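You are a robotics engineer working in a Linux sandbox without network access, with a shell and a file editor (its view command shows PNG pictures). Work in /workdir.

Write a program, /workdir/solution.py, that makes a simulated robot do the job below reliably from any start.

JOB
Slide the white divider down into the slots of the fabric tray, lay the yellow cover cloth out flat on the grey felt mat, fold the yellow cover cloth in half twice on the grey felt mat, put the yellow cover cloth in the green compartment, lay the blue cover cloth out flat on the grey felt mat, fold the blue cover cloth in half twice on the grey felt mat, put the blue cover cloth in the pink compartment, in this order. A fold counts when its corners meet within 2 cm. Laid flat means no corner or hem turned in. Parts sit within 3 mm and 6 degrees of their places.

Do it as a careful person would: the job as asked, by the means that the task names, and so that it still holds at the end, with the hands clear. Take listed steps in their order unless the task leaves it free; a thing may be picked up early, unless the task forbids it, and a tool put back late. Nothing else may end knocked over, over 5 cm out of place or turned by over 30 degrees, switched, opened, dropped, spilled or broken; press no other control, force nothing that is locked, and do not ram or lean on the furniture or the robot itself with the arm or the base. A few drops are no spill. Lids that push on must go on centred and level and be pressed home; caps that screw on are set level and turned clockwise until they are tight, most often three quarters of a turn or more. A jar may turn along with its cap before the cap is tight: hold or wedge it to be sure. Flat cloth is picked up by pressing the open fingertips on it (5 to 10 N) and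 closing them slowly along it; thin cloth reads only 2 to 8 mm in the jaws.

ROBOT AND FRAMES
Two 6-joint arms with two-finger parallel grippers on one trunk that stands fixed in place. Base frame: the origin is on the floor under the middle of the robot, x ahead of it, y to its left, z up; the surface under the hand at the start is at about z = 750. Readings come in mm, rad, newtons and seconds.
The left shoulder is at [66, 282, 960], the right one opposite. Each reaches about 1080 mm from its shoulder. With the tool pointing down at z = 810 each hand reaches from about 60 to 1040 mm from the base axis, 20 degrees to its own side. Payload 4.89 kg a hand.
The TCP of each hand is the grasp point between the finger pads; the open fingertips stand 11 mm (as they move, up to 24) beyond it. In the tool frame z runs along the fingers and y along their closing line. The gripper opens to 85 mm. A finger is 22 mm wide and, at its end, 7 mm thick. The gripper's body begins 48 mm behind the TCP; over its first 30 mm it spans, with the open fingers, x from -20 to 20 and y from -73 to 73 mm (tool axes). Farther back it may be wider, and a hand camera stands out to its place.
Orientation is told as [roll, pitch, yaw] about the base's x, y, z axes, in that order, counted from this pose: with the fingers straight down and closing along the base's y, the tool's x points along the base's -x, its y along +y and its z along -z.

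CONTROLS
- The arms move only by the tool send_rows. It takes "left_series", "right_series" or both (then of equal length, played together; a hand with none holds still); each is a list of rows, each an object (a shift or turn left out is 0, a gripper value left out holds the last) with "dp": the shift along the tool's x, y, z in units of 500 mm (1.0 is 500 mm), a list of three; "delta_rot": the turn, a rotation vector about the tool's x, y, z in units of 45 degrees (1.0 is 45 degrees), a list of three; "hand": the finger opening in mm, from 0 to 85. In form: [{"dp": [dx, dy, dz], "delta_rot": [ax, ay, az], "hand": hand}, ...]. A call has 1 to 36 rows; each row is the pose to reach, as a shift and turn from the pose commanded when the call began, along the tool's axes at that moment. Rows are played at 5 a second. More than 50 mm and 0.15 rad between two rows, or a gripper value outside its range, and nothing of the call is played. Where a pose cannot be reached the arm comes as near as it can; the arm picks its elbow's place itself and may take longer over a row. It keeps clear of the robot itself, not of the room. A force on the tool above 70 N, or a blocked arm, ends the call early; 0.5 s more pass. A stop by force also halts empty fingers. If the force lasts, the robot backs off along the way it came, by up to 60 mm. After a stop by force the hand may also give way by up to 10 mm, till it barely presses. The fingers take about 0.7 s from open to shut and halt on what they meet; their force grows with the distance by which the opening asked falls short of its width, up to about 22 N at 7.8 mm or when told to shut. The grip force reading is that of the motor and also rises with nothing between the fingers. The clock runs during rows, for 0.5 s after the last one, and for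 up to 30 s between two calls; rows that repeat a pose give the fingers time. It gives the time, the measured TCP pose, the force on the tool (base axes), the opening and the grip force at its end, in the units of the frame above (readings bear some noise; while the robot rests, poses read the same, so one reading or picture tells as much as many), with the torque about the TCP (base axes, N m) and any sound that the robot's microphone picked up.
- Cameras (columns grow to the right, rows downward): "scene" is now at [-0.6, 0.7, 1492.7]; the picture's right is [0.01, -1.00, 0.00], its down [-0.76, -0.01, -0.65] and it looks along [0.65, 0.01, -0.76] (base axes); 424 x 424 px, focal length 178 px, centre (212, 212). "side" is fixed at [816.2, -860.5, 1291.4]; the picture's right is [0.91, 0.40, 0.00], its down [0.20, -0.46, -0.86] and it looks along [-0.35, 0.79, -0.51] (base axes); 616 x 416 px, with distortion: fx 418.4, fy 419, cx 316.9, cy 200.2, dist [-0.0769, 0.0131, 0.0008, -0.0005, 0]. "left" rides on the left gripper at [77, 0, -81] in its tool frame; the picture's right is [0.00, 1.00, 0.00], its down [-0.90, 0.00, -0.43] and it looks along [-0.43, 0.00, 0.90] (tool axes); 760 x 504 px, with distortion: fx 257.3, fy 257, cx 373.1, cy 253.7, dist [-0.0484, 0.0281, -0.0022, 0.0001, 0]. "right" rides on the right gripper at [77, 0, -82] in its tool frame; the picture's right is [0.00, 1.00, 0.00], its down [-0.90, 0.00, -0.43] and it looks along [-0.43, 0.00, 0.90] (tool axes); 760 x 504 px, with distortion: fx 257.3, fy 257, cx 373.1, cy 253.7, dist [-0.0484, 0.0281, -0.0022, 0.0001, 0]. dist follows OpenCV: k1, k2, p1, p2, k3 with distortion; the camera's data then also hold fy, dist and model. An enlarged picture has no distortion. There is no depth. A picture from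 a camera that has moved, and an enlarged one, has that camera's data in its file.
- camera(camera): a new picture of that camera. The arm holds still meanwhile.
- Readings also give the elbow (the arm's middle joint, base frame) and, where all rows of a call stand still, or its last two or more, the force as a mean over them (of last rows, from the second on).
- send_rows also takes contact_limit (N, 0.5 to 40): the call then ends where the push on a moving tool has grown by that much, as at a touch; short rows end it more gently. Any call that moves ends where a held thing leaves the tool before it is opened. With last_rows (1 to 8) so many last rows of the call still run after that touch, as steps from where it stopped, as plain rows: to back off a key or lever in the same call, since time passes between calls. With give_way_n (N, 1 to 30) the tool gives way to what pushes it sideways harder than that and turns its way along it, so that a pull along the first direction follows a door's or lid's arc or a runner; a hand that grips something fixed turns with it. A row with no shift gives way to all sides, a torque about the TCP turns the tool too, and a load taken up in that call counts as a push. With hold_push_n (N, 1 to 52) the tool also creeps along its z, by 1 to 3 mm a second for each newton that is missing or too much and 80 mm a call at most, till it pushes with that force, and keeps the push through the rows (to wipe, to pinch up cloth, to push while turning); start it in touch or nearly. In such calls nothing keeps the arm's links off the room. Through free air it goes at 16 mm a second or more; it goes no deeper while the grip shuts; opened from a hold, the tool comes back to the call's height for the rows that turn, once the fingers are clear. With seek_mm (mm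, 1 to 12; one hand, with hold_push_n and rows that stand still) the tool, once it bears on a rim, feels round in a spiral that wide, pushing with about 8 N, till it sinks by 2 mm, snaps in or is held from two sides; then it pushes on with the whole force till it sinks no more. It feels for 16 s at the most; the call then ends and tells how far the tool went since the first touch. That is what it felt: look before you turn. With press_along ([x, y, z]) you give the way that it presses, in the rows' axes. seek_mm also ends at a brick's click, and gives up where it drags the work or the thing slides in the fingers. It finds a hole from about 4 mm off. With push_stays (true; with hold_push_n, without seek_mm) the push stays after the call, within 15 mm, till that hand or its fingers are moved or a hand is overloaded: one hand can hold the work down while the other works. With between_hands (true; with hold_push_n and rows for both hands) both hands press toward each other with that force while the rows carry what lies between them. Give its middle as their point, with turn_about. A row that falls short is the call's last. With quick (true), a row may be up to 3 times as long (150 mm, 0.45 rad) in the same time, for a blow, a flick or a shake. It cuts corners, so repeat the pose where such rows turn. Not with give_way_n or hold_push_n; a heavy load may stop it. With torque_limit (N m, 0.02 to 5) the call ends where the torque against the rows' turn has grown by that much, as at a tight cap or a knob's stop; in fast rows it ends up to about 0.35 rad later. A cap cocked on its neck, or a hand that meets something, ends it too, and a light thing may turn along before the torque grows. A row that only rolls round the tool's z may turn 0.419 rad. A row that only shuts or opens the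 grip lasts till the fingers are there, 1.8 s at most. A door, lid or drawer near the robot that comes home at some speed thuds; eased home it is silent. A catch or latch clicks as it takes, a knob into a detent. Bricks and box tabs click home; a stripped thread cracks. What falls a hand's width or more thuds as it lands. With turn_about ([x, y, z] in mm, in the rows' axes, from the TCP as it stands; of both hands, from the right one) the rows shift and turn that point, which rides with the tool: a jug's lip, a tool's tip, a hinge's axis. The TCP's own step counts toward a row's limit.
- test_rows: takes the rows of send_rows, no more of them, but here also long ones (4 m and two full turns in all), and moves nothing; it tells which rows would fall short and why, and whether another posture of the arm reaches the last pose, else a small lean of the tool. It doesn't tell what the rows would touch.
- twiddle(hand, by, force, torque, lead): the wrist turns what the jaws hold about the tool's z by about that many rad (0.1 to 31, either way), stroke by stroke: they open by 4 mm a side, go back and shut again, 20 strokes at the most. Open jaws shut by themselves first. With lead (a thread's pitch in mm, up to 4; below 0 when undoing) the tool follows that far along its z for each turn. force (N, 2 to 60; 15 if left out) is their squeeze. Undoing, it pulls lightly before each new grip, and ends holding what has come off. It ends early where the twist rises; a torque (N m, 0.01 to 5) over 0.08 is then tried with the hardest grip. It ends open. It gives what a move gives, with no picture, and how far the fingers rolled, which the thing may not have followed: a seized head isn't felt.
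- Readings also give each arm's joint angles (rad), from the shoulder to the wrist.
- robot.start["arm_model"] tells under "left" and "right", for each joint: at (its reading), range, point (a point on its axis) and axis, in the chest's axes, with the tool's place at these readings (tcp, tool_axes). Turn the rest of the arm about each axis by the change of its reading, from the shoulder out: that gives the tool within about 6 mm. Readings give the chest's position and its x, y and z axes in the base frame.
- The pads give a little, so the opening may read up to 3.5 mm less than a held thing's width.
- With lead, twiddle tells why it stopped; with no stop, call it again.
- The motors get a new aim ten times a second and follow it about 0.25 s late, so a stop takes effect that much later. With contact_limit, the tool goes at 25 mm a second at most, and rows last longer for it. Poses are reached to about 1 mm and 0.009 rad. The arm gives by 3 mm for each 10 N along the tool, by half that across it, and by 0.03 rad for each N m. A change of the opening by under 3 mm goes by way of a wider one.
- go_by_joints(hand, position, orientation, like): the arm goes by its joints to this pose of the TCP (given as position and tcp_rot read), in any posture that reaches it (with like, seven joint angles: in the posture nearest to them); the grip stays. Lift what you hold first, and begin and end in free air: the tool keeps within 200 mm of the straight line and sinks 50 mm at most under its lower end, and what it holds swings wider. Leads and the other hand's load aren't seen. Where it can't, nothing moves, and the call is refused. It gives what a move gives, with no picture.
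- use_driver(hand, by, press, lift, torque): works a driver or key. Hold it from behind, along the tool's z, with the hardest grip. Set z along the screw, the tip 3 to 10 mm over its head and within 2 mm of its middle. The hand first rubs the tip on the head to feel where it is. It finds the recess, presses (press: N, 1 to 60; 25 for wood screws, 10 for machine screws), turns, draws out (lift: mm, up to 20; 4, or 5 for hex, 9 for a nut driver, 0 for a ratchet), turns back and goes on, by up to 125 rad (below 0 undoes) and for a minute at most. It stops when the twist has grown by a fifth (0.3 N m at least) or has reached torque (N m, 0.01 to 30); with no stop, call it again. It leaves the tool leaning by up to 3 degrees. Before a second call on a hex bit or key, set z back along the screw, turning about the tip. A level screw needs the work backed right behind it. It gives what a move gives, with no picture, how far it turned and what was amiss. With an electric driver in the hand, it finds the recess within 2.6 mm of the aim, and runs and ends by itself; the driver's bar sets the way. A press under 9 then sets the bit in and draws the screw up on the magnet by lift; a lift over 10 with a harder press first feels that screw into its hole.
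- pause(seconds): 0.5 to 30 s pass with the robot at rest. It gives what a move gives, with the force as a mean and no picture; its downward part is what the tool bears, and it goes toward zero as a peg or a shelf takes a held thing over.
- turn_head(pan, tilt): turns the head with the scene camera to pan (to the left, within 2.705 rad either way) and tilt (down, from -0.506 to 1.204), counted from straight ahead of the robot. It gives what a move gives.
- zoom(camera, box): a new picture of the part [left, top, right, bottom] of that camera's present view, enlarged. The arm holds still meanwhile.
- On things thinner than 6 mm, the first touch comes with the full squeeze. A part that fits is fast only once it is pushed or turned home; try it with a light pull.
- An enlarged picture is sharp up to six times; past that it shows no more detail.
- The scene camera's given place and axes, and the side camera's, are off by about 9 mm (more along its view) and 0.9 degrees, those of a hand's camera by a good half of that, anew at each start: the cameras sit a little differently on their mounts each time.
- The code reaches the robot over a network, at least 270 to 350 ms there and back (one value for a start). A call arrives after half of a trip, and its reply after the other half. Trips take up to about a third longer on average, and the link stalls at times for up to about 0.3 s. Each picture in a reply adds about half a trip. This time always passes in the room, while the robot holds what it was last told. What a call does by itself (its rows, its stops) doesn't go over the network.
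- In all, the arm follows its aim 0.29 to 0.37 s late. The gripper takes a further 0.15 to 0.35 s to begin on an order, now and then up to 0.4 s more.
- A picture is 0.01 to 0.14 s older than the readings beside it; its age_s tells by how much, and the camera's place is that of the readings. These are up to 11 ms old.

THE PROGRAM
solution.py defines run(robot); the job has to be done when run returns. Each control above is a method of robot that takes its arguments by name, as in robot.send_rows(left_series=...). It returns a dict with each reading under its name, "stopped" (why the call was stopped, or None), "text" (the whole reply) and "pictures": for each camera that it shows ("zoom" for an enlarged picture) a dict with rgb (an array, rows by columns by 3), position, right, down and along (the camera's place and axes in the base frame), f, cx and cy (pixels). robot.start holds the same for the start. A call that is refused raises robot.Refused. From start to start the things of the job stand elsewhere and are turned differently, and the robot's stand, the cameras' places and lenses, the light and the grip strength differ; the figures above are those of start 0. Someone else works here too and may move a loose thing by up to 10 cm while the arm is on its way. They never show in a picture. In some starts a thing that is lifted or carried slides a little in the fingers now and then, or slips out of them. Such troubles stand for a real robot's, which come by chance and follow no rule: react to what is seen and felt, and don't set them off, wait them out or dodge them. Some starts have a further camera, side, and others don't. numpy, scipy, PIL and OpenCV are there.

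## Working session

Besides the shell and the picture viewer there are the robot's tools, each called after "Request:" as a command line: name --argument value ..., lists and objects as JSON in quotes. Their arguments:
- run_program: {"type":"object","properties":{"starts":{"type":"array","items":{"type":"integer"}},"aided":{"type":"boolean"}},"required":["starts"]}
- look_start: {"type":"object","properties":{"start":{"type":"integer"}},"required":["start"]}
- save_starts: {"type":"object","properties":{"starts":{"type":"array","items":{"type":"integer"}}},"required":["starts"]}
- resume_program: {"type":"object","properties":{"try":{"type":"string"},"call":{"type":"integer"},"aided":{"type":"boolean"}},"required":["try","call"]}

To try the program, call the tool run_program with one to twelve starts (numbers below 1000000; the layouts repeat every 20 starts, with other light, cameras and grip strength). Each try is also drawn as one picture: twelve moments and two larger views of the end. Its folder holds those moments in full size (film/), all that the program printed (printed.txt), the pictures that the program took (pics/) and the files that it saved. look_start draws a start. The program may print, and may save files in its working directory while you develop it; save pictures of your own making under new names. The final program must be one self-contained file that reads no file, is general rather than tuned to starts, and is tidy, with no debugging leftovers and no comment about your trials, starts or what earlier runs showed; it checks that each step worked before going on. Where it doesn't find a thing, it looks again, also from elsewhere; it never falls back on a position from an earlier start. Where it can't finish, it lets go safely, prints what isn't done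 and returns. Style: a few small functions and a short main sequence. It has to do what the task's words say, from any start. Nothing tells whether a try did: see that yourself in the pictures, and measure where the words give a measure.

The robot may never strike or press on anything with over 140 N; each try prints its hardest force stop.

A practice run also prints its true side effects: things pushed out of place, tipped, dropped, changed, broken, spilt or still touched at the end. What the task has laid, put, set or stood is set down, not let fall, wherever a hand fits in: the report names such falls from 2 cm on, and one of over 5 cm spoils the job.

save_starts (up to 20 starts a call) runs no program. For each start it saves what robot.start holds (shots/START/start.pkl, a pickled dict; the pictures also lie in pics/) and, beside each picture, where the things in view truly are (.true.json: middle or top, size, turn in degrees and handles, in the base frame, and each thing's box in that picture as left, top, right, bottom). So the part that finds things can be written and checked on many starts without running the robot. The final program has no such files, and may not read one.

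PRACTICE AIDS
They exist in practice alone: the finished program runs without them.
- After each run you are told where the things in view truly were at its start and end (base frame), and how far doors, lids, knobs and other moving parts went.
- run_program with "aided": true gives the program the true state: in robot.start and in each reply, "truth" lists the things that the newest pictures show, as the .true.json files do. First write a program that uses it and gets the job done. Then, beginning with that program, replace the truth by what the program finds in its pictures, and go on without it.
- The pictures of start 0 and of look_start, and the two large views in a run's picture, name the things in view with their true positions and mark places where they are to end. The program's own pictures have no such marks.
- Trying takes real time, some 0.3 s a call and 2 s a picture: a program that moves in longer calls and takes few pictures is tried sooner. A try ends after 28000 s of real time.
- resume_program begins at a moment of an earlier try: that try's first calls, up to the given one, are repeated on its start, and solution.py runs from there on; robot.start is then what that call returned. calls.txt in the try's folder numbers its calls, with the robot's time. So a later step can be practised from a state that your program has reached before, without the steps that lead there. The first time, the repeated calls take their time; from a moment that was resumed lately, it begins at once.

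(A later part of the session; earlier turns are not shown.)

```bash
cd /workdir && wc -l src/*.py && cat src/10_base.py src/20_vision.py
```

```text
  272 src/10_base.py
  243 src/20_vision.py
  126 src/30_divider.py
  362 src/40_cloth.py
  205 src/50_fold.py
   31 src/60_main.py
 1239 total
"""Fit the divider, then flatten, fold and stow the two cover cloths (mm, degrees, newtons)."""
import itertools
import re
from collections import namedtuple
from contextlib import suppress

import cv2
import numpy as np
from scipy.ndimage import binary_opening, gaussian_filter1d, minimum_filter1d
from scipy.optimize import least_squares
from scipy.spatial.transform import Rotation

HANDS = ("left", "right")
OUTWARD = {"left": 1.0, "right": -1.0}
FINGERS_DOWN = np.diag([-1.0, 1.0, -1.0])
CAMERA_IN_TOOL = np.array([77.0, 0.0, -82.0])
CAMERA_PITCH = 25.5
YAW_LIMIT = 140.0
UP = np.array([0.0, 0.0, 1.0])


class Failed(Exception):
    """A step of the job could not be completed."""


class Mishap(Exception):
    """A move was blocked or a grip did not hold; what was being done has to be begun again."""


# ---------------------------------------------------------------- geometry

def xyz(xy, z):
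    return np.array([xy[0], xy[1], z], float)


def unit(v):
    return np.asarray(v, float) / np.linalg.norm(v)


def distance(a, b):
    return np.linalg.norm(np.subtract(a, b), axis=-1)


def heading(degrees):
    return np.array([np.cos(np.radians(degrees)), np.sin(np.radians(degrees))])


def bearing(v):
    return np.degrees(np.arctan2(v[1], v[0]))


def across(v):
    return np.array([-v[1], v[0]])


def wrap(angle, period=360.0, around=0.0):
    return (angle - around + period / 2) % period - period / 2 + around


def aim(yaw=0.0, pitch=0.0):
    """Tool angles; the fingers close along the bearing yaw + 90, the camera stands toward yaw + 180."""
    return np.array([0.0, pitch, yaw])


def tool_axes(angles):
    return Rotation.from_euler("xyz", angles, degrees=True).as_matrix() @ FINGERS_DOWN


class Pose(namedtuple("Pose", "pos angles grip", defaults=(None, None, None))):
    """A place of the TCP, tool angles and finger opening; what is None stays as it is."""

    def shifted(self, by):
        return self._replace(pos=self.pos + by)


def tip_reach(opening):
    """How far the fingertips stand beyond the TCP."""
    return float(np.interp(opening, [0, 10, 25, 40, 60, 85], [24.2, 24.4, 23.8, 22.4, 18.7, 10.7]))


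def tips_at(xy, z, angles, opening=0.0):
    """The pose that brings the middle of the fingertips to a point."""
    return Pose(xyz(xy, z) - tip_reach(opening) * tool_axes(angles)[:, 2], angles, opening)


def fingertips(pose):
    return pose.pos + tip_reach(pose.grip) * tool_axes(pose.angles)[:, 2]


def raised(poses, by):
    return {hand: pose.shifted(by * UP) for hand, pose in poses.items()}


def parked(hand):
    return Pose(np.array([580.0, OUTWARD[hand] * 340, 1020.0]), aim())


def hand_for(xy):
    return "left" if xy[1] > 0 else "right"


def other(hand):
    return HANDS[hand == "left"]


def eased(rows):
    """Shares of a move after each row, starting and ending slowly; no step exceeds 1 / rows."""
    ramp = int(min(3, rows / 2))
    count = max(1, int(np.ceil(rows)) + ramp)
    steps = np.minimum(np.minimum(np.arange(1, count + 1), np.arange(count, 0, -1)), ramp + 1)
    return np.cumsum(steps) / steps.sum()


# ---------------------------------------------------------------- arms

class Arms:
    """Moves the hands to poses in the base frame and keeps the newest readings."""

    def __init__(self, robot):
        self.robot = robot
        self.readings = robot.start
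        self.commanded = {hand: self.pose(hand) for hand in HANDS}

    def pose(self, hand):
        return Pose(np.array(self.readings[hand + "_position"], float), np.degrees(self.readings[hand + "_tcp_rot"]))

    def opening(self, hand):
        return self.readings[hand + "_grip_width"]

    def holds(self, hand):
        return 0.5 < self.opening(hand) < 16

    def row(self, hand, pose):
        now = self.commanded[hand]
        axes = tool_axes(now.angles)
        turn = Rotation.from_matrix(axes.T @ tool_axes(pose.angles)).as_rotvec()
        row = {"dp": (axes.T @ (pose.pos - now.pos) / 500).tolist(), "delta_rot": (turn / (np.pi / 4)).tolist()}
        return row if pose.grip is None else {**row, "hand": float(pose.grip)}

    def send(self, paths, options):
        """One call of rows; gives the reason if it ended early or far from its goal."""
        series = {hand + "_series": [self.row(hand, pose) for pose in path] for hand, path in paths.items()}
        try:
            self.readings = self.robot.send_rows(**series, **options)
        except self.robot.Refused as refusal:
            raise Mishap(str(refusal)) from refusal
        stop = self.readings["stopped"]
        for hand, path in paths.items():
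            reached = self.pose(hand)
            gap = distance(reached.pos, path[-1].pos)
            if gap > 15 and "out of reach" in self.readings["text"]:
                stop = stop or "a pose was out of reach"
            self.commanded[hand] = reached if stop or gap > 4 or "hold_push_n" in options else path[-1]
        return stop

    def play(self, paths, **options):
        """Plays one pose a row for each hand; tells if what the fingers felt ended it early."""
        length = max(len(path) for path in paths.values())
        paths = {hand: path + path[-1:] * (length - len(path)) for hand, path in paths.items()}
        carrying = [hand for hand, path in paths.items() if self.holds(hand) and not any(pose.grip for pose in path)]
        for first in range(0, length, 36):
            stop = self.send({hand: path[first:first + 36] for hand, path in paths.items()}, options)
            if not all(map(self.holds, carrying)):
                raise Mishap("a grip was lost")
            if stop and "left the tool" in stop and "hold_push_n" not in options:
                row = re.search(r"row (\d+)", stop)
                return self.play_on(paths, min(first + (int(row.group(1)) if row else 36), length - 1), options)
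            if stop and ("left the tool" in stop or "contact_limit" in options):
                return True
            if stop:
                raise Mishap(stop)
        return False

    def play_on(self, paths, row, options):
        """Leads from where the hands are into the paths at that row, and plays the rest."""
        lead = self.plan({hand: path[row] for hand, path in paths.items()})
        return self.play({hand: lead[hand] + path[row + 1:] for hand, path in paths.items()}, **options)

    def can_reach(self, *stages):
        stages = ({hand: parked(hand) for hand in stages[0]},) + stages
        series = {hand + "_series": [self.row(hand, stage[hand]) for stage in stages] for hand in stages[0]}
        return "fall short" not in self.robot.test_rows(**series)["text"]

    def plan(self, *stages, speed=200.0):
        """Eased straight moves; a stage gives each moving hand its next pose."""
        now = {hand: self.commanded[hand] for stage in stages for hand in stage}
        paths = {hand: [] for hand in now}
        for stage in stages:
            goals = {hand: stage.get(hand, Pose()) for hand in now}
            shifts = {h: 0 * UP if g.pos is None else g.pos - now[h].pos for h, g in goals.items()}
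            turns = {h: 0 * UP if g.angles is None else g.angles - now[h].angles for h, g in goals.items()}
            rows = max(max(np.linalg.norm(shifts[h]) / (speed / 5), np.linalg.norm(turns[h]) / 8) for h in now)
            for hand, (pos, angles, _) in now.items():
                paths[hand] += [Pose(pos + t * shifts[hand], angles + t * turns[hand], goals[hand].grip)
                                for t in eased(rows)]
            now = {hand: path[-1] for hand, path in paths.items()}
        return paths

    def move(self, *stages, speed=200.0, rest=0, **options):
        paths = self.plan(*stages, speed=speed)
        return self.play({hand: path + path[-1:] * rest for hand, path in paths.items()}, **options)

    def follow(self, rows, **options):
        """Plays rows that each give the moving hands their poses, and dwells on the last."""
        return self.play({hand: [row[hand] for row in rows + rows[-1:]] for hand in rows[0]}, **options)

    def move_exactly(self, poses, within=0.8):
        """Moves there and takes out what the readings show to be left over."""
        for _ in range(4):
            self.move(poses, speed=150)
            reached = {hand: self.pose(hand) for hand in poses}
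            if all(distance(reached[hand].pos, pose.pos) < within
                   and distance(reached[hand].angles, pose.angles) < within for hand, pose in poses.items()):
                return
            self.commanded.update(reached)

    def let_go(self, hands, opening=30.0, rise=80.0):
        """Opens the fingers and draws them back and up."""
        self.move({hand: Pose(grip=opening) for hand in hands}, rest=3)
        clear = {hand: Pose(self.commanded[hand].pos - 30 * tool_axes(self.commanded[hand].angles)[:, 2])
                 for hand in hands}
        self.move(clear, raised(clear, rise - 30), speed=120)

    def park(self):
        self.move({hand: parked(hand) for hand in HANDS})


# ---------------------------------------------------------------- cameras

class View:
    """A picture with its camera; mount holds the camera's shift and turn from its reported place."""

    def __init__(self, picture, mount=np.zeros(6), gains=np.ones(3)):
        self.rgb, self.gains = np.asarray(picture["rgb"]), np.float32(gains)
        axes = np.array([picture["right"], picture["down"], picture["along"]], float)
        self.pos = np.asarray(picture["position"], float) + axes.T @ mount[:3]
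        self.axes = Rotation.from_rotvec(mount[3:]).as_matrix() @ axes
        self.focal = np.array([picture["f"], picture.get("fy", picture["f"])])
        self.centre = np.array([picture["cx"], picture["cy"]]) - 0.5
        self.dist = np.asarray(picture.get("dist", np.zeros(5)), float)

    def pixels(self, points):
        local = (np.asarray(points, float) - self.pos) @ self.axes.T
        depth = np.maximum(local[..., 2], 1e-3)
        x, y = np.clip(local[..., 0] / depth, -3, 3), np.clip(local[..., 1] / depth, -3, 3)
        k1, k2, p1, p2, k3 = self.dist
        r2 = x * x + y * y
        radial = 1 + r2 * (k1 + r2 * (k2 + r2 * k3))
        bent = np.stack([x * radial + 2 * p1 * x * y + p2 * (r2 + 2 * x * x),
                         y * radial + 2 * p2 * x * y + p1 * (r2 + 2 * y * y)], -1)
        return bent * self.focal + self.centre

    def on_plane(self, pixels, z):
        bent = (np.asarray(pixels, float).reshape(-1, 1, 2) - self.centre) / self.focal
        straight = cv2.undistortPoints(bent, np.eye(3), self.dist).reshape(-1, 2)
        rays = np.c_[straight, np.ones(len(straight))] @ self.axes
        return self.pos[:2] + rays[:, :2] * ((z - self.pos[2]) / rays[:, 2:])

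    def shows(self, places, z):
        at = self.pixels(np.c_[places, np.full(len(places), z)])
        return bool(np.all((at > 4) & (at < np.array(self.rgb.shape[1::-1]) - 5)))

    def colours(self, points):
        """The colours seen at a grid of points; black where they lie outside the picture."""
        at = self.pixels(points).astype(np.float32)
        return cv2.remap(self.rgb.astype(np.float32), at[..., 0], at[..., 1], cv2.INTER_LINEAR) * self.gains


def camera_over(xy, z, yaw=0.0, tilt=0.0, grip=None):
    """The tool pose whose camera, at height z over xy, looks down, tilted by that much."""
    angles = aim(yaw, CAMERA_PITCH + tilt)
    return Pose(xyz(xy, z) - tool_axes(angles) @ CAMERA_IN_TOOL, angles, grip)


Colour = namedtuple("Colour", "hue spread palest deepest")


class Plan:
    """A picture resampled onto the level plane z, in hue (degrees), saturation and brightness."""

    def __init__(self, view, box, step=1.0):
        self.box, self.step = box, step
        rows, columns = (np.arange(-side / 2, side / 2 + step / 2, step) for side in box.size)
        self.grid = box.point(np.stack(np.meshgrid(rows, columns, indexing="ij"), -1))
        self.rgb = view.colours(np.dstack([self.grid, np.full(self.grid.shape[:2], box.z)]))
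        self.hue, self.sat, self.val = cv2.split(cv2.cvtColor(self.rgb / 255, cv2.COLOR_RGB2HSV))

    def mask(self, colour):
        return ((np.abs(wrap(self.hue - colour.hue)) < colour.spread) & (self.val > 0.06)
                & (self.sat > colour.palest) & (self.sat < colour.deepest))

    def outlines(self, mask, closing=0.0, opening=0.0):
        """The outlines of a mask's patches in the base frame, anticlockwise, the largest first."""
        mask = mask.astype(np.uint8)
        for operation, size in ((cv2.MORPH_CLOSE, closing), (cv2.MORPH_OPEN, opening)):
            cells = int(size / self.step) | 1
            mask = cv2.morphologyEx(mask, operation, cv2.getStructuringElement(cv2.MORPH_ELLIPSE, (cells, cells)))
        contours, _ = cv2.findContours(mask, cv2.RETR_EXTERNAL, cv2.CHAIN_APPROX_NONE)
        found = [self.grid[contour[:, 0, 1], contour[:, 0, 0]] for contour in contours if len(contour) > 20]
        return sorted((o if area(o) > 0 else o[::-1] for o in found), key=area, reverse=True)


class Box(namedtuple("Box", "centre size yaw z")):
    """A level rectangle; its first side lies along the bearing yaw."""

    @classmethod
    def around(cls, points, z):
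        centre, size, yaw = cv2.minAreaRect(np.asarray(points, np.float32))
        if size[0] < size[1]:
            size, yaw = size[::-1], yaw + 90
        return cls(np.array(centre), np.array(size), wrap(yaw, 180), z)

    @property
    def axes(self):
        return np.array([heading(self.yaw), heading(self.yaw + 90)])

    @property
    def corners(self):
        return self.point(np.array([[1, 1], [-1, 1], [-1, -1], [1, -1]]) * self.size / 2)

    def point(self, local):
        return self.centre + np.asarray(local, float) @ self.axes

    def local(self, points):
        return (np.asarray(points, float) - self.centre) @ self.axes.T

    def outside(self, points):
        """How far points lie outside the nearest side (negative inside)."""
        return np.max(np.abs(self.local(points)) - np.asarray(self.size) / 2, axis=-1)

    def sized(self, *size):
        return self._replace(size=np.array(size, float))

    def facing(self, yaw):
        """The same rectangle, with that side first which lies nearest to the bearing."""
        quarters = round((yaw - self.yaw) / 90)
        return self._replace(yaw=self.yaw + 90 * quarters, size=np.roll(self.size, quarters))


def square(centre, side, z):
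    return Box(np.asarray(centre, float), np.array([side, side], float), 0.0, z)


TABLE = Box(np.array([650.0, 0.0]), np.array([800.0, 1400.0]), 0.0, 750.0)
MAT_SIZE = np.array([380.0, 380.0])


def area(outline):
    x, y = np.transpose(outline)
    return (x @ np.roll(y, -1) - y @ np.roll(x, -1)) / 2


def best_box(plan, masks, size, closing=0.0, tolerance=0.15):
    """The rectangle round the patch that is most like one of that size, or None."""
    best, least = None, tolerance
    for mask in masks:
        for outline in plan.outlines(mask, closing, opening=6)[:6]:
            box = Box.around(outline, plan.box.z)
            misfit = max(np.abs(box.size / size - 1).max(), 0.5 * abs(area(outline) / np.prod(size) - 1))
            if misfit < least:
                best, least = outline, misfit
    return None if best is None else fit_box(best, plan.box.z)


def fit_box(outline, z):
    """The rectangle along which most of the outline runs."""
    def misfit(p):
        return Box(p[:2], p[2:4], p[4], z).outside(outline[::3])
    box = Box.around(outline, z)
    p = least_squares(misfit, np.r_[box.centre, box.size, box.yaw], loss="cauchy", f_scale=2.0).x
    return Box(p[:2], p[2:4], p[4], z)


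def steps_along(view, starts, outward, z, reach, shade):
    """Where shade(colours) rises most steeply on lines through starts; also by how much."""
    offsets = np.arange(-reach, reach + 0.1, 0.25)
    lines = starts[:, None] + offsets[:, None] * outward
    colours = view.colours(np.dstack([lines, np.full(lines.shape[:2], z)]))
    slope = gaussian_filter1d(shade(colours), 4.0, axis=1, order=1, mode="nearest")
    peak = np.maximum(slope - 0.6 * slope.max(1, keepdims=True), 0)
    peak *= np.abs(offsets - offsets[slope.argmax(1)][:, None]) < 3
    seen = (colours.sum(2).min(1) > 0) & (peak.sum(1) > 0)
    found = starts + (peak @ offsets / np.maximum(peak.sum(1), 1e-9))[:, None] * outward
    return found[seen], slope.max(1)[seen]


# ---------------------------------------------------------------- the mat and the cameras' mounts

def find_mat(view):
    plan = Plan(view, TABLE, step=4.0)
    smooth = cv2.GaussianBlur(plan.val, (0, 0), 1.0)
    masks = ((smooth < level) & (smooth > 0.4 * level) & (plan.sat < 0.3) for level in np.arange(0.2, 0.8, 0.04))
    mat = best_box(plan, masks, MAT_SIZE)
    return mat and mat.facing(0)


def first_change(rgb):
    smooth = gaussian_filter1d(rgb, 4.0, axis=1)
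    change = np.abs(smooth / (smooth[:, :16].mean(1, keepdims=True) + 1) - 1).max(2)
    return np.maximum.accumulate(np.clip(change, 0.12, 0.4), axis=1)


def brightening(rgb):
    return rgb.min(2) / (rgb.min(2)[:, :8].mean(1, keepdims=True) + 1)


def mat_edge_pixels(view, mat, reach, shade):
    pixels = []
    for side in range(4):
        outward = heading(mat.yaw + 90 * side)
        starts = mat.centre + outward * mat.size[side % 2] / 2 + np.outer(np.linspace(-170, 170, 35), across(outward))
        points, rise = steps_along(view, starts, outward, mat.z, reach, shade)
        pixels += list(view.pixels(np.c_[points, np.full(len(points), mat.z)])[rise > 0.012])
    return np.reshape(pixels, (-1, 2))


def fit_mount(pictures, mat):
    """The camera's mount and the mat's place that make the mat's edges agree in all pictures."""
    def unpack(p):
        return p[:6], Box(p[6:8], MAT_SIZE, p[8], p[9])

    def misfit(p, edges):
        mount, box = unpack(p)
        gaps = [box.outside(View(picture, mount).on_plane(pixels, box.z))
                for picture, pixels in zip(pictures, edges) if len(pixels)]
        priors = np.r_[mount[:3] / 30, mount[3:] / 0.06, (box.z - TABLE.z) / 30]
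        return np.concatenate(gaps + [np.repeat(priors, 12) / 3])

    p = np.r_[np.zeros(6), mat.centre, mat.yaw, mat.z]
    for reach, shade, scale in ((45, first_change, 8.0), (16, first_change, 3.0),
                                (10, brightening, 1.0), (4, brightening, 0.4)):
        mount, mat = unpack(p)
        edges = [mat_edge_pixels(View(picture, mount), mat, reach, shade) for picture in pictures]
        p = least_squares(misfit, p, args=(edges,), loss="cauchy", f_scale=scale, x_scale="jac").x
    return unpack(p)


def grey_gains(view, mat):
    """The factors on red, green and blue that make the felt look grey."""
    grey = np.median(Plan(view, mat.sized(300, 300), step=4.0).rgb.reshape(-1, 3), axis=0)
    return grey.mean() / grey


class Eyes:
    """The cameras, with their mounts and colour casts measured on the grey mat."""

    def __init__(self, arms):
        self.arms, self.robot = arms, arms.robot
        self.mounts = {camera: np.zeros(6) for camera in (*HANDS, "scene")}
        self.gains = {camera: np.ones(3) for camera in self.mounts}
        self.scene = View(self.robot.start["pictures"]["scene"])
        self.mat = find_mat(self.scene) or self.search(find_mat, "grey mat")
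        for hand in HANDS:
            self.calibrate(hand)
        self.gains["scene"] = grey_gains(self.scene, self.mat)

    def bring(self, hand, pose):
        """Takes a hand's camera to a pose, by way of the parking places if the straight way is barred."""
        for _ in range(2):
            try:
                self.arms.move({hand: pose, other(hand): parked(other(hand))}, rest=2)
                return
            except Mishap:
                self.arms.park()

    def picture_from(self, hand, pose):
        self.bring(hand, pose)
        return self.robot.camera(camera=hand)["pictures"][hand]

    def calibrate(self, hand):
        side, pictures = OUTWARD[hand], []
        for yaw, tilt, z in ((-80 * side, -20, 1040), (0, -25, 1020), (0, -10, 1100),
                             (80 * side, 15, 1040), (90 * side, -16, 1160)):
            xy = self.mat.centre + heading(yaw) * (np.tan(np.radians(tilt)) * (z - TABLE.z) + 30)
            pictures.append(self.picture_from(hand, camera_over(xy, z, yaw, tilt, grip=0)))
        self.mounts[hand], self.mat = fit_mount(pictures, self.mat)
        self.gains[hand] = grey_gains(View(pictures[-1], self.mounts[hand]), self.mat)

    def zoom(self, camera, box):
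        picture = self.robot.zoom(camera=camera, box=box)["pictures"]["zoom"]
        return View(picture, self.mounts[camera], self.gains[camera])

    def from_head(self, region):
        """An enlarged picture of a region of the table, taken by the head."""
        at = self.scene.pixels(np.c_[region.corners, np.full(4, region.z)])
        return self.zoom("scene", np.r_[at.min(0), at.max(0) + 1].astype(int).tolist())

    def look(self, xy, half=230.0):
        """An enlarged picture from straight above xy that shows that far to each side."""
        hand = hand_for(np.subtract(xy, [0, 40]))
        height = float(np.clip(1.95 * half, 220, 450))
        self.bring(hand, camera_over(xy, TABLE.z + height, 90 * OUTWARD[hand], -16, grip=85))
        return self.zoom(hand, [150, 15, 596, 305])

    def search(self, finder, name, near=(0.0, 0.0)):
        """What the finder makes of wide pictures of the table, taken from one place after another."""
        side = OUTWARD[hand_for(near)]
        for y in (300, -300, 0, 450, -450):
            xy = TABLE.centre + [0, side * y]
            hand = hand_for(xy)
            picture = self.picture_from(hand, camera_over(xy, 1150, 90 * OUTWARD[hand], -10, grip=85))
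            found = finder(View(picture, self.mounts[hand], self.gains[hand]))
            if found is not None:
                return found
        raise Failed(f"the {name} was not found")

    def measure(self, name, roughly, finely, half, near=None, side=(0.0, 0.0)):
        """A thing's box as seen from straight above; it is searched for whenever it is not where expected."""
        for attempt in range(6):
            near = self.search(roughly, name, side).centre if near is None else near
            found = finely(self.look(near, half + 15 * (attempt // 2)), near)
            if found and distance(found.centre, near) < 18:
                return found
            near = found and found.centre
        raise Failed(f"the {name} could not be measured")
```

```bash
cd /workdir && cat src/30_divider.py src/60_main.py dev/hooks.py dev/build.sh dev/d1.py; ls runs/092_start14 runs/092_start14/pics; cat runs/092_start14/printed.txt | head -30
```

```text
# ---------------------------------------------------------------- the tray and the divider

FLOOR_COLOURS = {"green": Colour(125, 45, 0.07, 0.6), "pink": Colour(338, 27, 0.07, 0.6)}
WOOD = Colour(29, 13, 0.27, 0.8)
FLOOR_SIZE = np.array([174.0, 171.0])
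FLOOR_PLACES = {"green": 89.5, "pink": -89.5}
FLOOR_Z = TABLE.z + 7
TRAY_SIZE = np.array([364.0, 188.0])
STAND_SIZE = np.array([90.0, 40.0])
STAND_Z = TABLE.z + 20
DIVIDER_LENGTH = 174.0
DIVIDER_TOP = TABLE.z + 52
GRIP_ABOVE_TOP = 4.0
DIVIDER_GRIP_Z = DIVIDER_TOP + GRIP_ABOVE_TOP


def floor_of(tray, compartment):
    return Box(tray.point([FLOOR_PLACES[compartment], 0]), FLOOR_SIZE, tray.yaw, FLOOR_Z)


def tray_in(view, region, step, tolerance, known):
    """The tray by its two floors; one will do if it is known which way round the tray stands."""
    plan = Plan(view, region._replace(z=FLOOR_Z), step)
    floors = {name: floor for name, colour in FLOOR_COLOURS.items()
              if (floor := best_box(plan, [plan.mask(colour)], FLOOR_SIZE, 5, tolerance))}
    if len(floors) < (1 if known else 2):
        return None
    first, *second = floors.values()
    yaw = bearing(first.centre - second[0].centre) if second else first.facing(known.yaw).yaw
    centre = np.mean([floor.centre - FLOOR_PLACES[name] * heading(yaw) for name, floor in floors.items()], axis=0)
    return Box(centre, TRAY_SIZE, yaw, FLOOR_Z)


def find_tray(eyes, known=None):
    return eyes.measure("tray", lambda view: tray_in(view, TABLE, 2.0, 0.25, known),
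                        lambda view, near: tray_in(view, square(near, 480, FLOOR_Z), 0.7, 0.05, known),
                        140, known and known.centre)


def stand_in(view, tray, region, step, tolerance):
    plan = Plan(view, region._replace(z=STAND_Z), step)
    wood = plan.mask(WOOD) & (plan.val > 0.18) & (tray.outside(plan.grid) > 8)
    stand = best_box(plan, [wood], STAND_SIZE - [0, 8], 13, tolerance=0.4)
    return stand if stand and distance(stand.size, STAND_SIZE) < tolerance else None


def find_stand(eyes, tray):
    """The stand in which the divider waits."""
    return eyes.measure("divider's stand", lambda view: stand_in(view, tray, TABLE, 2.0, np.inf),
                        lambda view, near: stand_in(view, tray, square(near, 300, STAND_Z), 0.5, 4.0),
                        110, side=tray.centre)


def take_divider(arms, eyes, hand, tray):
    for _ in range(4):
        stand = find_stand(eyes, tray)
        grasp = Pose(xyz(stand.centre, DIVIDER_GRIP_Z), aim(wrap(stand.yaw, 180)), 40)
        arms.move_exactly({hand: grasp.shifted(35 * UP)})
        with suppress(Mishap):
            if not arms.move({hand: grasp}, speed=25, contact_limit=5):
                arms.move({hand: Pose(grip=0)}, rest=3)
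                arms.move({hand: Pose(grasp.pos + 50 * UP)}, speed=80)
                if arms.holds(hand):
                    return
        arms.let_go([hand], 40)
    raise Failed("the divider could not be picked up")


def held_offset(arms, eyes, hand, slot):
    """How far the held divider's middle is from the fingers, seen by its end against the dark mat."""
    end_way = -heading(slot.angles[2])
    spot = eyes.mat.point(np.clip(eyes.mat.local(slot.pos[:2]), -MAT_SIZE / 2 + 30, MAT_SIZE / 2 - 30))
    arms.move({hand: Pose(xyz(spot - end_way * DIVIDER_LENGTH / 2, slot.pos[2] + 50), slot.angles)}, speed=150, rest=2)
    view, tcp = eyes.zoom(hand, [223, 0, 523, 200]), arms.pose(hand).pos
    starts, z = tcp[:2] + end_way * DIVIDER_LENGTH / 2 + np.outer([-1, 0, 1], across(end_way)), tcp[2] - GRIP_ABOVE_TOP
    reach = max((reach for reach in range(4, 17) if view.shows(starts + reach * end_way, z)), default=3)
    ends, drops = steps_along(view, starts, end_way, z, reach, lambda rgb: -brightening(rgb))
    if not arms.holds(hand) or not len(ends) or np.median(drops) < 0.008:
        raise Failed("the divider is no longer in the hand")
    return end_way * np.median((ends - starts.mean(0)) @ end_way)


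def slide_in(arms, hand, slot):
    """Lowers the divider at the slot, then round about it, until it goes all the way down."""
    along = heading(slot.angles[2])
    for lengthwise, sideways in ((0, 0), (2, 0), (-2, 0), (0, 2.5), (0, -2.5), (4, 0), (-4, 0)):
        pose = slot.shifted(xyz(lengthwise * along + sideways * across(along), 0))
        arms.move_exactly({hand: pose.shifted(42 * UP)})
        arms.move({hand: pose.shifted(-4 * UP)}, speed=20, contact_limit=5)
        if arms.pose(hand).pos[2] < slot.pos[2] + 15:
            return True
        arms.move({hand: Pose(xyz(arms.commanded[hand].pos, slot.pos[2] + 46))}, speed=50)
    return False


def divider_is_home(arms, hand, slot):
    """Feels for the divider's top edge with the shut fingertips."""
    top = tips_at(slot.pos[:2], DIVIDER_TOP, slot.angles)
    arms.move({hand: top.shifted(35 * UP)}, rest=2)
    arms.move({hand: top.shifted(10 * UP)}, speed=60)
    touched = arms.move({hand: top.shifted(-6 * UP)}, speed=12, contact_limit=5)
    height = arms.pose(hand).pos[2] - top.pos[2]
    arms.move({hand: top.shifted(70 * UP)})
    return touched and abs(height) < 3


def slot_of(tray, mat):
    """The pose of the hand that holds the divider at home in the tray."""
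    return Pose(xyz(tray.centre, DIVIDER_GRIP_Z), aim(wrap(tray.yaw + 90, 180, bearing(tray.centre - mat.centre))))


def fit_divider(arms, eyes):
    """Slides the divider into its slots; gives the tray."""
    tray = find_tray(eyes)
    hand, slot = hand_for(tray.centre), slot_of(tray, eyes.mat)
    take_divider(arms, eyes, hand, tray)
    for _ in range(3):
        if slide_in(arms, hand, slot.shifted(-xyz(held_offset(arms, eyes, hand, slot), 0))):
            arms.let_go([hand])
            tray = find_tray(eyes, tray)
            if divider_is_home(arms, hand, slot_of(tray, eyes.mat)):
                return tray
            break
    raise Failed("the divider did not go down into the slots")


# ---------------------------------------------------------------- the job

CLOTHS = {"yellow": "green", "blue": "pink"}


def give_up(arms):
    """Sets down what the hands hold, where they stand, and takes them clear."""
    with suppress(Mishap):
        for hand in filter(arms.holds, HANDS):
            arms.move({hand: Pose(xyz(arms.commanded[hand].pos, TABLE.z + 35))}, speed=60, contact_limit=4)
    with suppress(Mishap):
        arms.let_go(HANDS)
        arms.park()


def run(robot):
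    arms = Arms(robot)
    to_do = ["divider in the tray"] + [f"{colour} cloth in the {name} compartment" for colour, name in CLOTHS.items()]
    try:
        eyes = Eyes(arms)
        tray = fit_divider(arms, eyes)
        to_do.pop(0)
        for colour, compartment in CLOTHS.items():
            tray = put_away(arms, eyes, tray, colour, compartment)
            to_do.pop(0)
        arms.park()
    except (Failed, Mishap, robot.Refused) as trouble:
        give_up(arms)
        print(f"Stopped: {trouble}. Not done: {'; '.join(to_do) or 'nothing'}.")

# ======================= development only =======================
import os, time, pickle, json, functools
_T0 = time.time()
_LOG = open("log.txt", "w", buffering=1)
_S = dict(now=0, n=0, reply=None, view=None, pic=0, step="")


def log(*a):
    print(f"{_S['now']:5.0f} #{_S['n']}", *a, file=_LOG)


def start_no():
    return int(os.getcwd().rsplit("start", 1)[1].split("_")[0])


def run_no():
    return int(os.path.basename(os.getcwd()).split("_")[0])


def truth(name):
    for t in (_S["reply"] or {}).get("truth") or []:
        if t["name"].startswith(name):
            return t


class Logged:
    """Robot wrapper that logs every stop and refusal."""
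    def __init__(self, robot):
        self._r = robot; self.start = robot.start; self.Refused = robot.Refused
    def __getattr__(self, name):
        f = getattr(self._r, name)
        def call(**kw):
            _S["n"] += 1
            r = f(**kw)
            _S["now"] = r.get("time", _S["now"])
            if name in ("zoom", "camera"):
                _S["reply"] = r
            if name != "test_rows":
                extra = [l for l in r["text"].split("\n") if not l.startswith(("time", "left_", "right_", "chest", "head", "left joints", "right joints"))]
                if r.get("stopped") or (extra and name not in ("camera", "zoom")):
                    txt = ' | '.join(extra)
                    if "as much as was asked" not in txt and (r.get("stopped") or not txt.startswith("stops so far") or "|" in txt):
                        log(f"!! {txt[:120]} w={r['left_grip_width']},{r['right_grip_width']}")
            return r
        return call


def guarded(fn):
    def run(robot):
        import traceback
        try:
            fn(Logged(robot))
            log("END")
        except Exception:
            log("EXC", traceback.format_exc())
    return run


def picture(view, region, tag, marks=(), tc=None, size=460):
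    plan = Plan(view, region, region.size[0] / size)
    im = np.ascontiguousarray(np.clip(plan.rgb, 0, 255).astype(np.uint8)[:size, :size, ::-1])
    def px(p):
        q = (region.local(p) + region.size / 2) / plan.step
        return int(round(q[1])), int(round(q[0]))
    for c in marks:
        cv2.line(im, px(c.tip), px(c.tip + 16 * c.inward), (255, 255, 0), 1)
        cv2.putText(im, f"{trueness(c):.1f}", px(c.tip - 14 * c.inward + [3, -10]), 0, 0.45, (255, 255, 0), 1)
    for i, p in enumerate([] if tc is None else tc):
        cv2.circle(im, px(p[:2]), 4, (255, 0, 255), 1)
    _S["pic"] += 1
    cv2.putText(im, f"{start_no()}.{_S['pic']} {tag}", (4, 20), 0, 0.7, (0, 0, 255), 2)
    cv2.imwrite(f"v{_S['pic']:02d}.jpg", im, [cv2.IMWRITE_JPEG_QUALITY, 93])


def wrapped(name, after=None, before=None, owner=None):
    fn = getattr(owner, name) if owner else globals()[name]
    @functools.wraps(fn)
    def w(*a, **k):
        if before: before(*a, **k)
        r = fn(*a, **k)
        if after: after(r, *a, **k)
        return r
    setattr(owner, name, w) if owner else globals().__setitem__(name, w)


def rnd(x, n=0):
    return str(np.round(x, n).astype(int if n == 0 else float).tolist()).replace(" ", "")


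def _seen(o, eyes, colour, near=None, z=None):
    t = truth(colour); tc = None if t is None else np.array(t["own_corners"])
    box = fit_box(o, 0); A = area(o) / CLOTH_SIDE ** 2; step = _S["step"]
    msg = f"SEEN v{_S['pic'] + 1} {colour} after {step} A={A:.2f}"
    if A > 0.8:
        q = quad_of(o); msg += f" sh{rnd(distance(q[:, None], o).min(1))} {rnd(distance(q, np.roll(q, 1, 0)))}"
    elif step in ("fold1", "fold2", "stow"):
        msg += f" box{rnd(box.size)} around{rnd(Box.around(o, 0).size)} short{rnd(shortfalls(o, box.corners))} dent{box.outside(o).min():.0f}"
    if t:
        D = distance(tc[:, None], tc)
        msg += f" | open {t['lies_open']} top {t['top_z']:.0f}"
        if step == "fold1": msg += f" GAPS {rnd(np.sort(np.diag(np.roll(D, 1, 1)))[:2])}"
        elif step in ("fold2", "stow"): msg += f" SPREAD {D.max():.0f} flat{distance(tc[:, None, :2], tc[:, :2]).max():.0f} {rnd(tc - [*tc[:, :2].mean(0), 750])}"
        elif A > 0.8:
            q = quad_of(o); order = distance(q[:, None], tc[:, :2]).argmin(1)
            msg += f" err{rnd(distance(q, tc[order, :2]))} z{rnd(tc[order, 2] - 754)}"
    log(msg)
    small = step in ("fold2", "stow") and A < 0.35
    region = square(o.mean(0), 240, 756) if small else square(eyes.mat.centre if eyes.mat.outside(o.mean(0)) < 0 else o.mean(0), 460, 756)
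    picture(_S["view"], region, f"{step} {A:.2f}", [] if step in ("fold1", "fold2", "stow") else corners_of(o), tc)
    with open(f"v{_S['pic']:02d}.pkl", "wb") as f:
        pickle.dump(dict(o=o, tc=tc, step=step, colour=colour), f)


def _step(tag):
    return lambda *a, **k: _S.update(step=tag)


def tried(name, tag=None):
    fn = globals()[name]
    @functools.wraps(fn)
    def w(*a, **k):
        if tag: _S["step"] = tag
        if _S["now"] > LIMIT: raise Failed("dev time limit")
        try:
            r = fn(*a, **k)
        except Mishap as e:
            log("MISHAP", name, str(e)[:70], "w", a[0].opening("left"), a[0].opening("right"))
            if tag in ("fold1", "fold2", "stow"): log("RESULT", tag, False)
            raise
        if tag in ("fold1", "fold2", "stow"): log("RESULT", tag, True)
        return r
    globals()[name] = w


def _pinched(ok, arms, poses, *a, **k):
    log("PINCH", _S["step"], *[f"{h[0]}{rnd(p.pos[:2])}y{p.angles[2]:.0f}o{p.grip:.0f} w{arms.opening(h)} g{arms.readings[h + '_grasp_force']:.0f}" for h, p in poses.items()])


LIMIT = 1e9
wrapped("zoom", lambda v, *a, **k: _S.update(view=v), owner=Eyes)
wrapped("find_cloth", _seen)
wrapped("pinch", _pinched)
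wrapped("stretch", lambda g, arms: log(f"STRETCH {g:.0f} w", arms.opening("left"), arms.opening("right")))
for _n, _t in (("draw", "draw"), ("smooth", "iron"), ("spread", "spread"), ("fold_once", "fold1"), ("fold_again", "fold2"), ("stow", "stow")):
    tried(_n, _t)
tried("take_end")
wrapped("lay_flat", before=_step("start"), after=lambda *a, **k: log("FLAT"))
wrapped("lower_lengths", lambda r, eyes, colour, box: log("EXCESS", rnd(np.array(list(r.values())) - box.size[0] / 2, 1)))
wrapped("before_release", lambda r, arms: (picture(_S["view"], square([580, -40], 260, 758), "head"), log("LAID w", arms.opening("left"), arms.opening("right"))))
wrapped("find_tray", lambda t, eyes, *a: log("TRAY", rnd(t.centre, 1), round(t.yaw, 2), "mat", rnd(eyes.mat.centre, 1), round(eyes.mat.z, 1), "true", (truth("fabric") or {}).get("centre")))
wrapped("find_stand", lambda s, *a: log("STAND", rnd(s.centre, 1), round(s.yaw, 1), rnd(s.size, 1), "true", [(truth("white") or {}).get(k) for k in ("centre", "yaw")]))
wrapped("held_offset", lambda o, arms, *a: log("OFFSET", rnd(o, 1), "w", arms.opening("right")))
wrapped("slide_in", lambda r, arms, hand, slot: log("SLID", r, rnd(arms.pose(hand).pos - slot.pos, 1), arms.readings[hand + "_contact_force"]))
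wrapped("divider_is_home", lambda r, *a: log("HOME", r))
wrapped("give_up", before=lambda *a: log("GIVEUP", __import__("traceback").format_exc()[-400:].replace("\n", " | ")))
#!/bin/bash
cd /workdir; cat src/[1-8]*.py dev/hooks.py "$@" > solution.py; python3 -m py_compile solution.py

@guarded
def run(robot):
    arms = Arms(robot)
    eyes = Eyes(arms)
    fit_divider(arms, eyes)
runs/092_start14:
calls.txt
film
film.png
log.txt
pics
printed.txt
solution.py

runs/092_start14/pics:
000_left.json
000_left.png
000_right.json
000_right.png
000_scene.json
000_scene.png
000_side.json
000_side.png
002_left.json
002_left.png
005_left.json
005_left.png
007_left.json
007_left.png
010_left.json
010_left.png
012_left.json
012_left.png
015_right.json
015_right.png
017_right.json
017_right.png
020_right.json
020_right.png
022_right.json
022_right.png
025_right.json
025_right.png
027_right.json
027_right.png
030_zoom.json
030_zoom.png
033_right.json
033_right.png
035_zoom.json
035_zoom.png
038_right.json
038_right.png
040_left.json
040_left.png
043_right.json
043_right.png
046_zoom.json
046_zoom.png
048_right.json
048_right.png
051_zoom.json
051_zoom.png
054_right.json
054_right.png
056_left.json
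056_left.png
059_right.json
059_right.png
062_zoom.json
062_zoom.png
064_right.json
064_right.png
067_left.json
067_left.png
069_right.json
069_right.png
072_zoom.json
072_zoom.png
074_right.json
074_right.png
077_left.json
077_left.png
079_right.json
079_right.png
082_zoom.json
082_zoom.png
```

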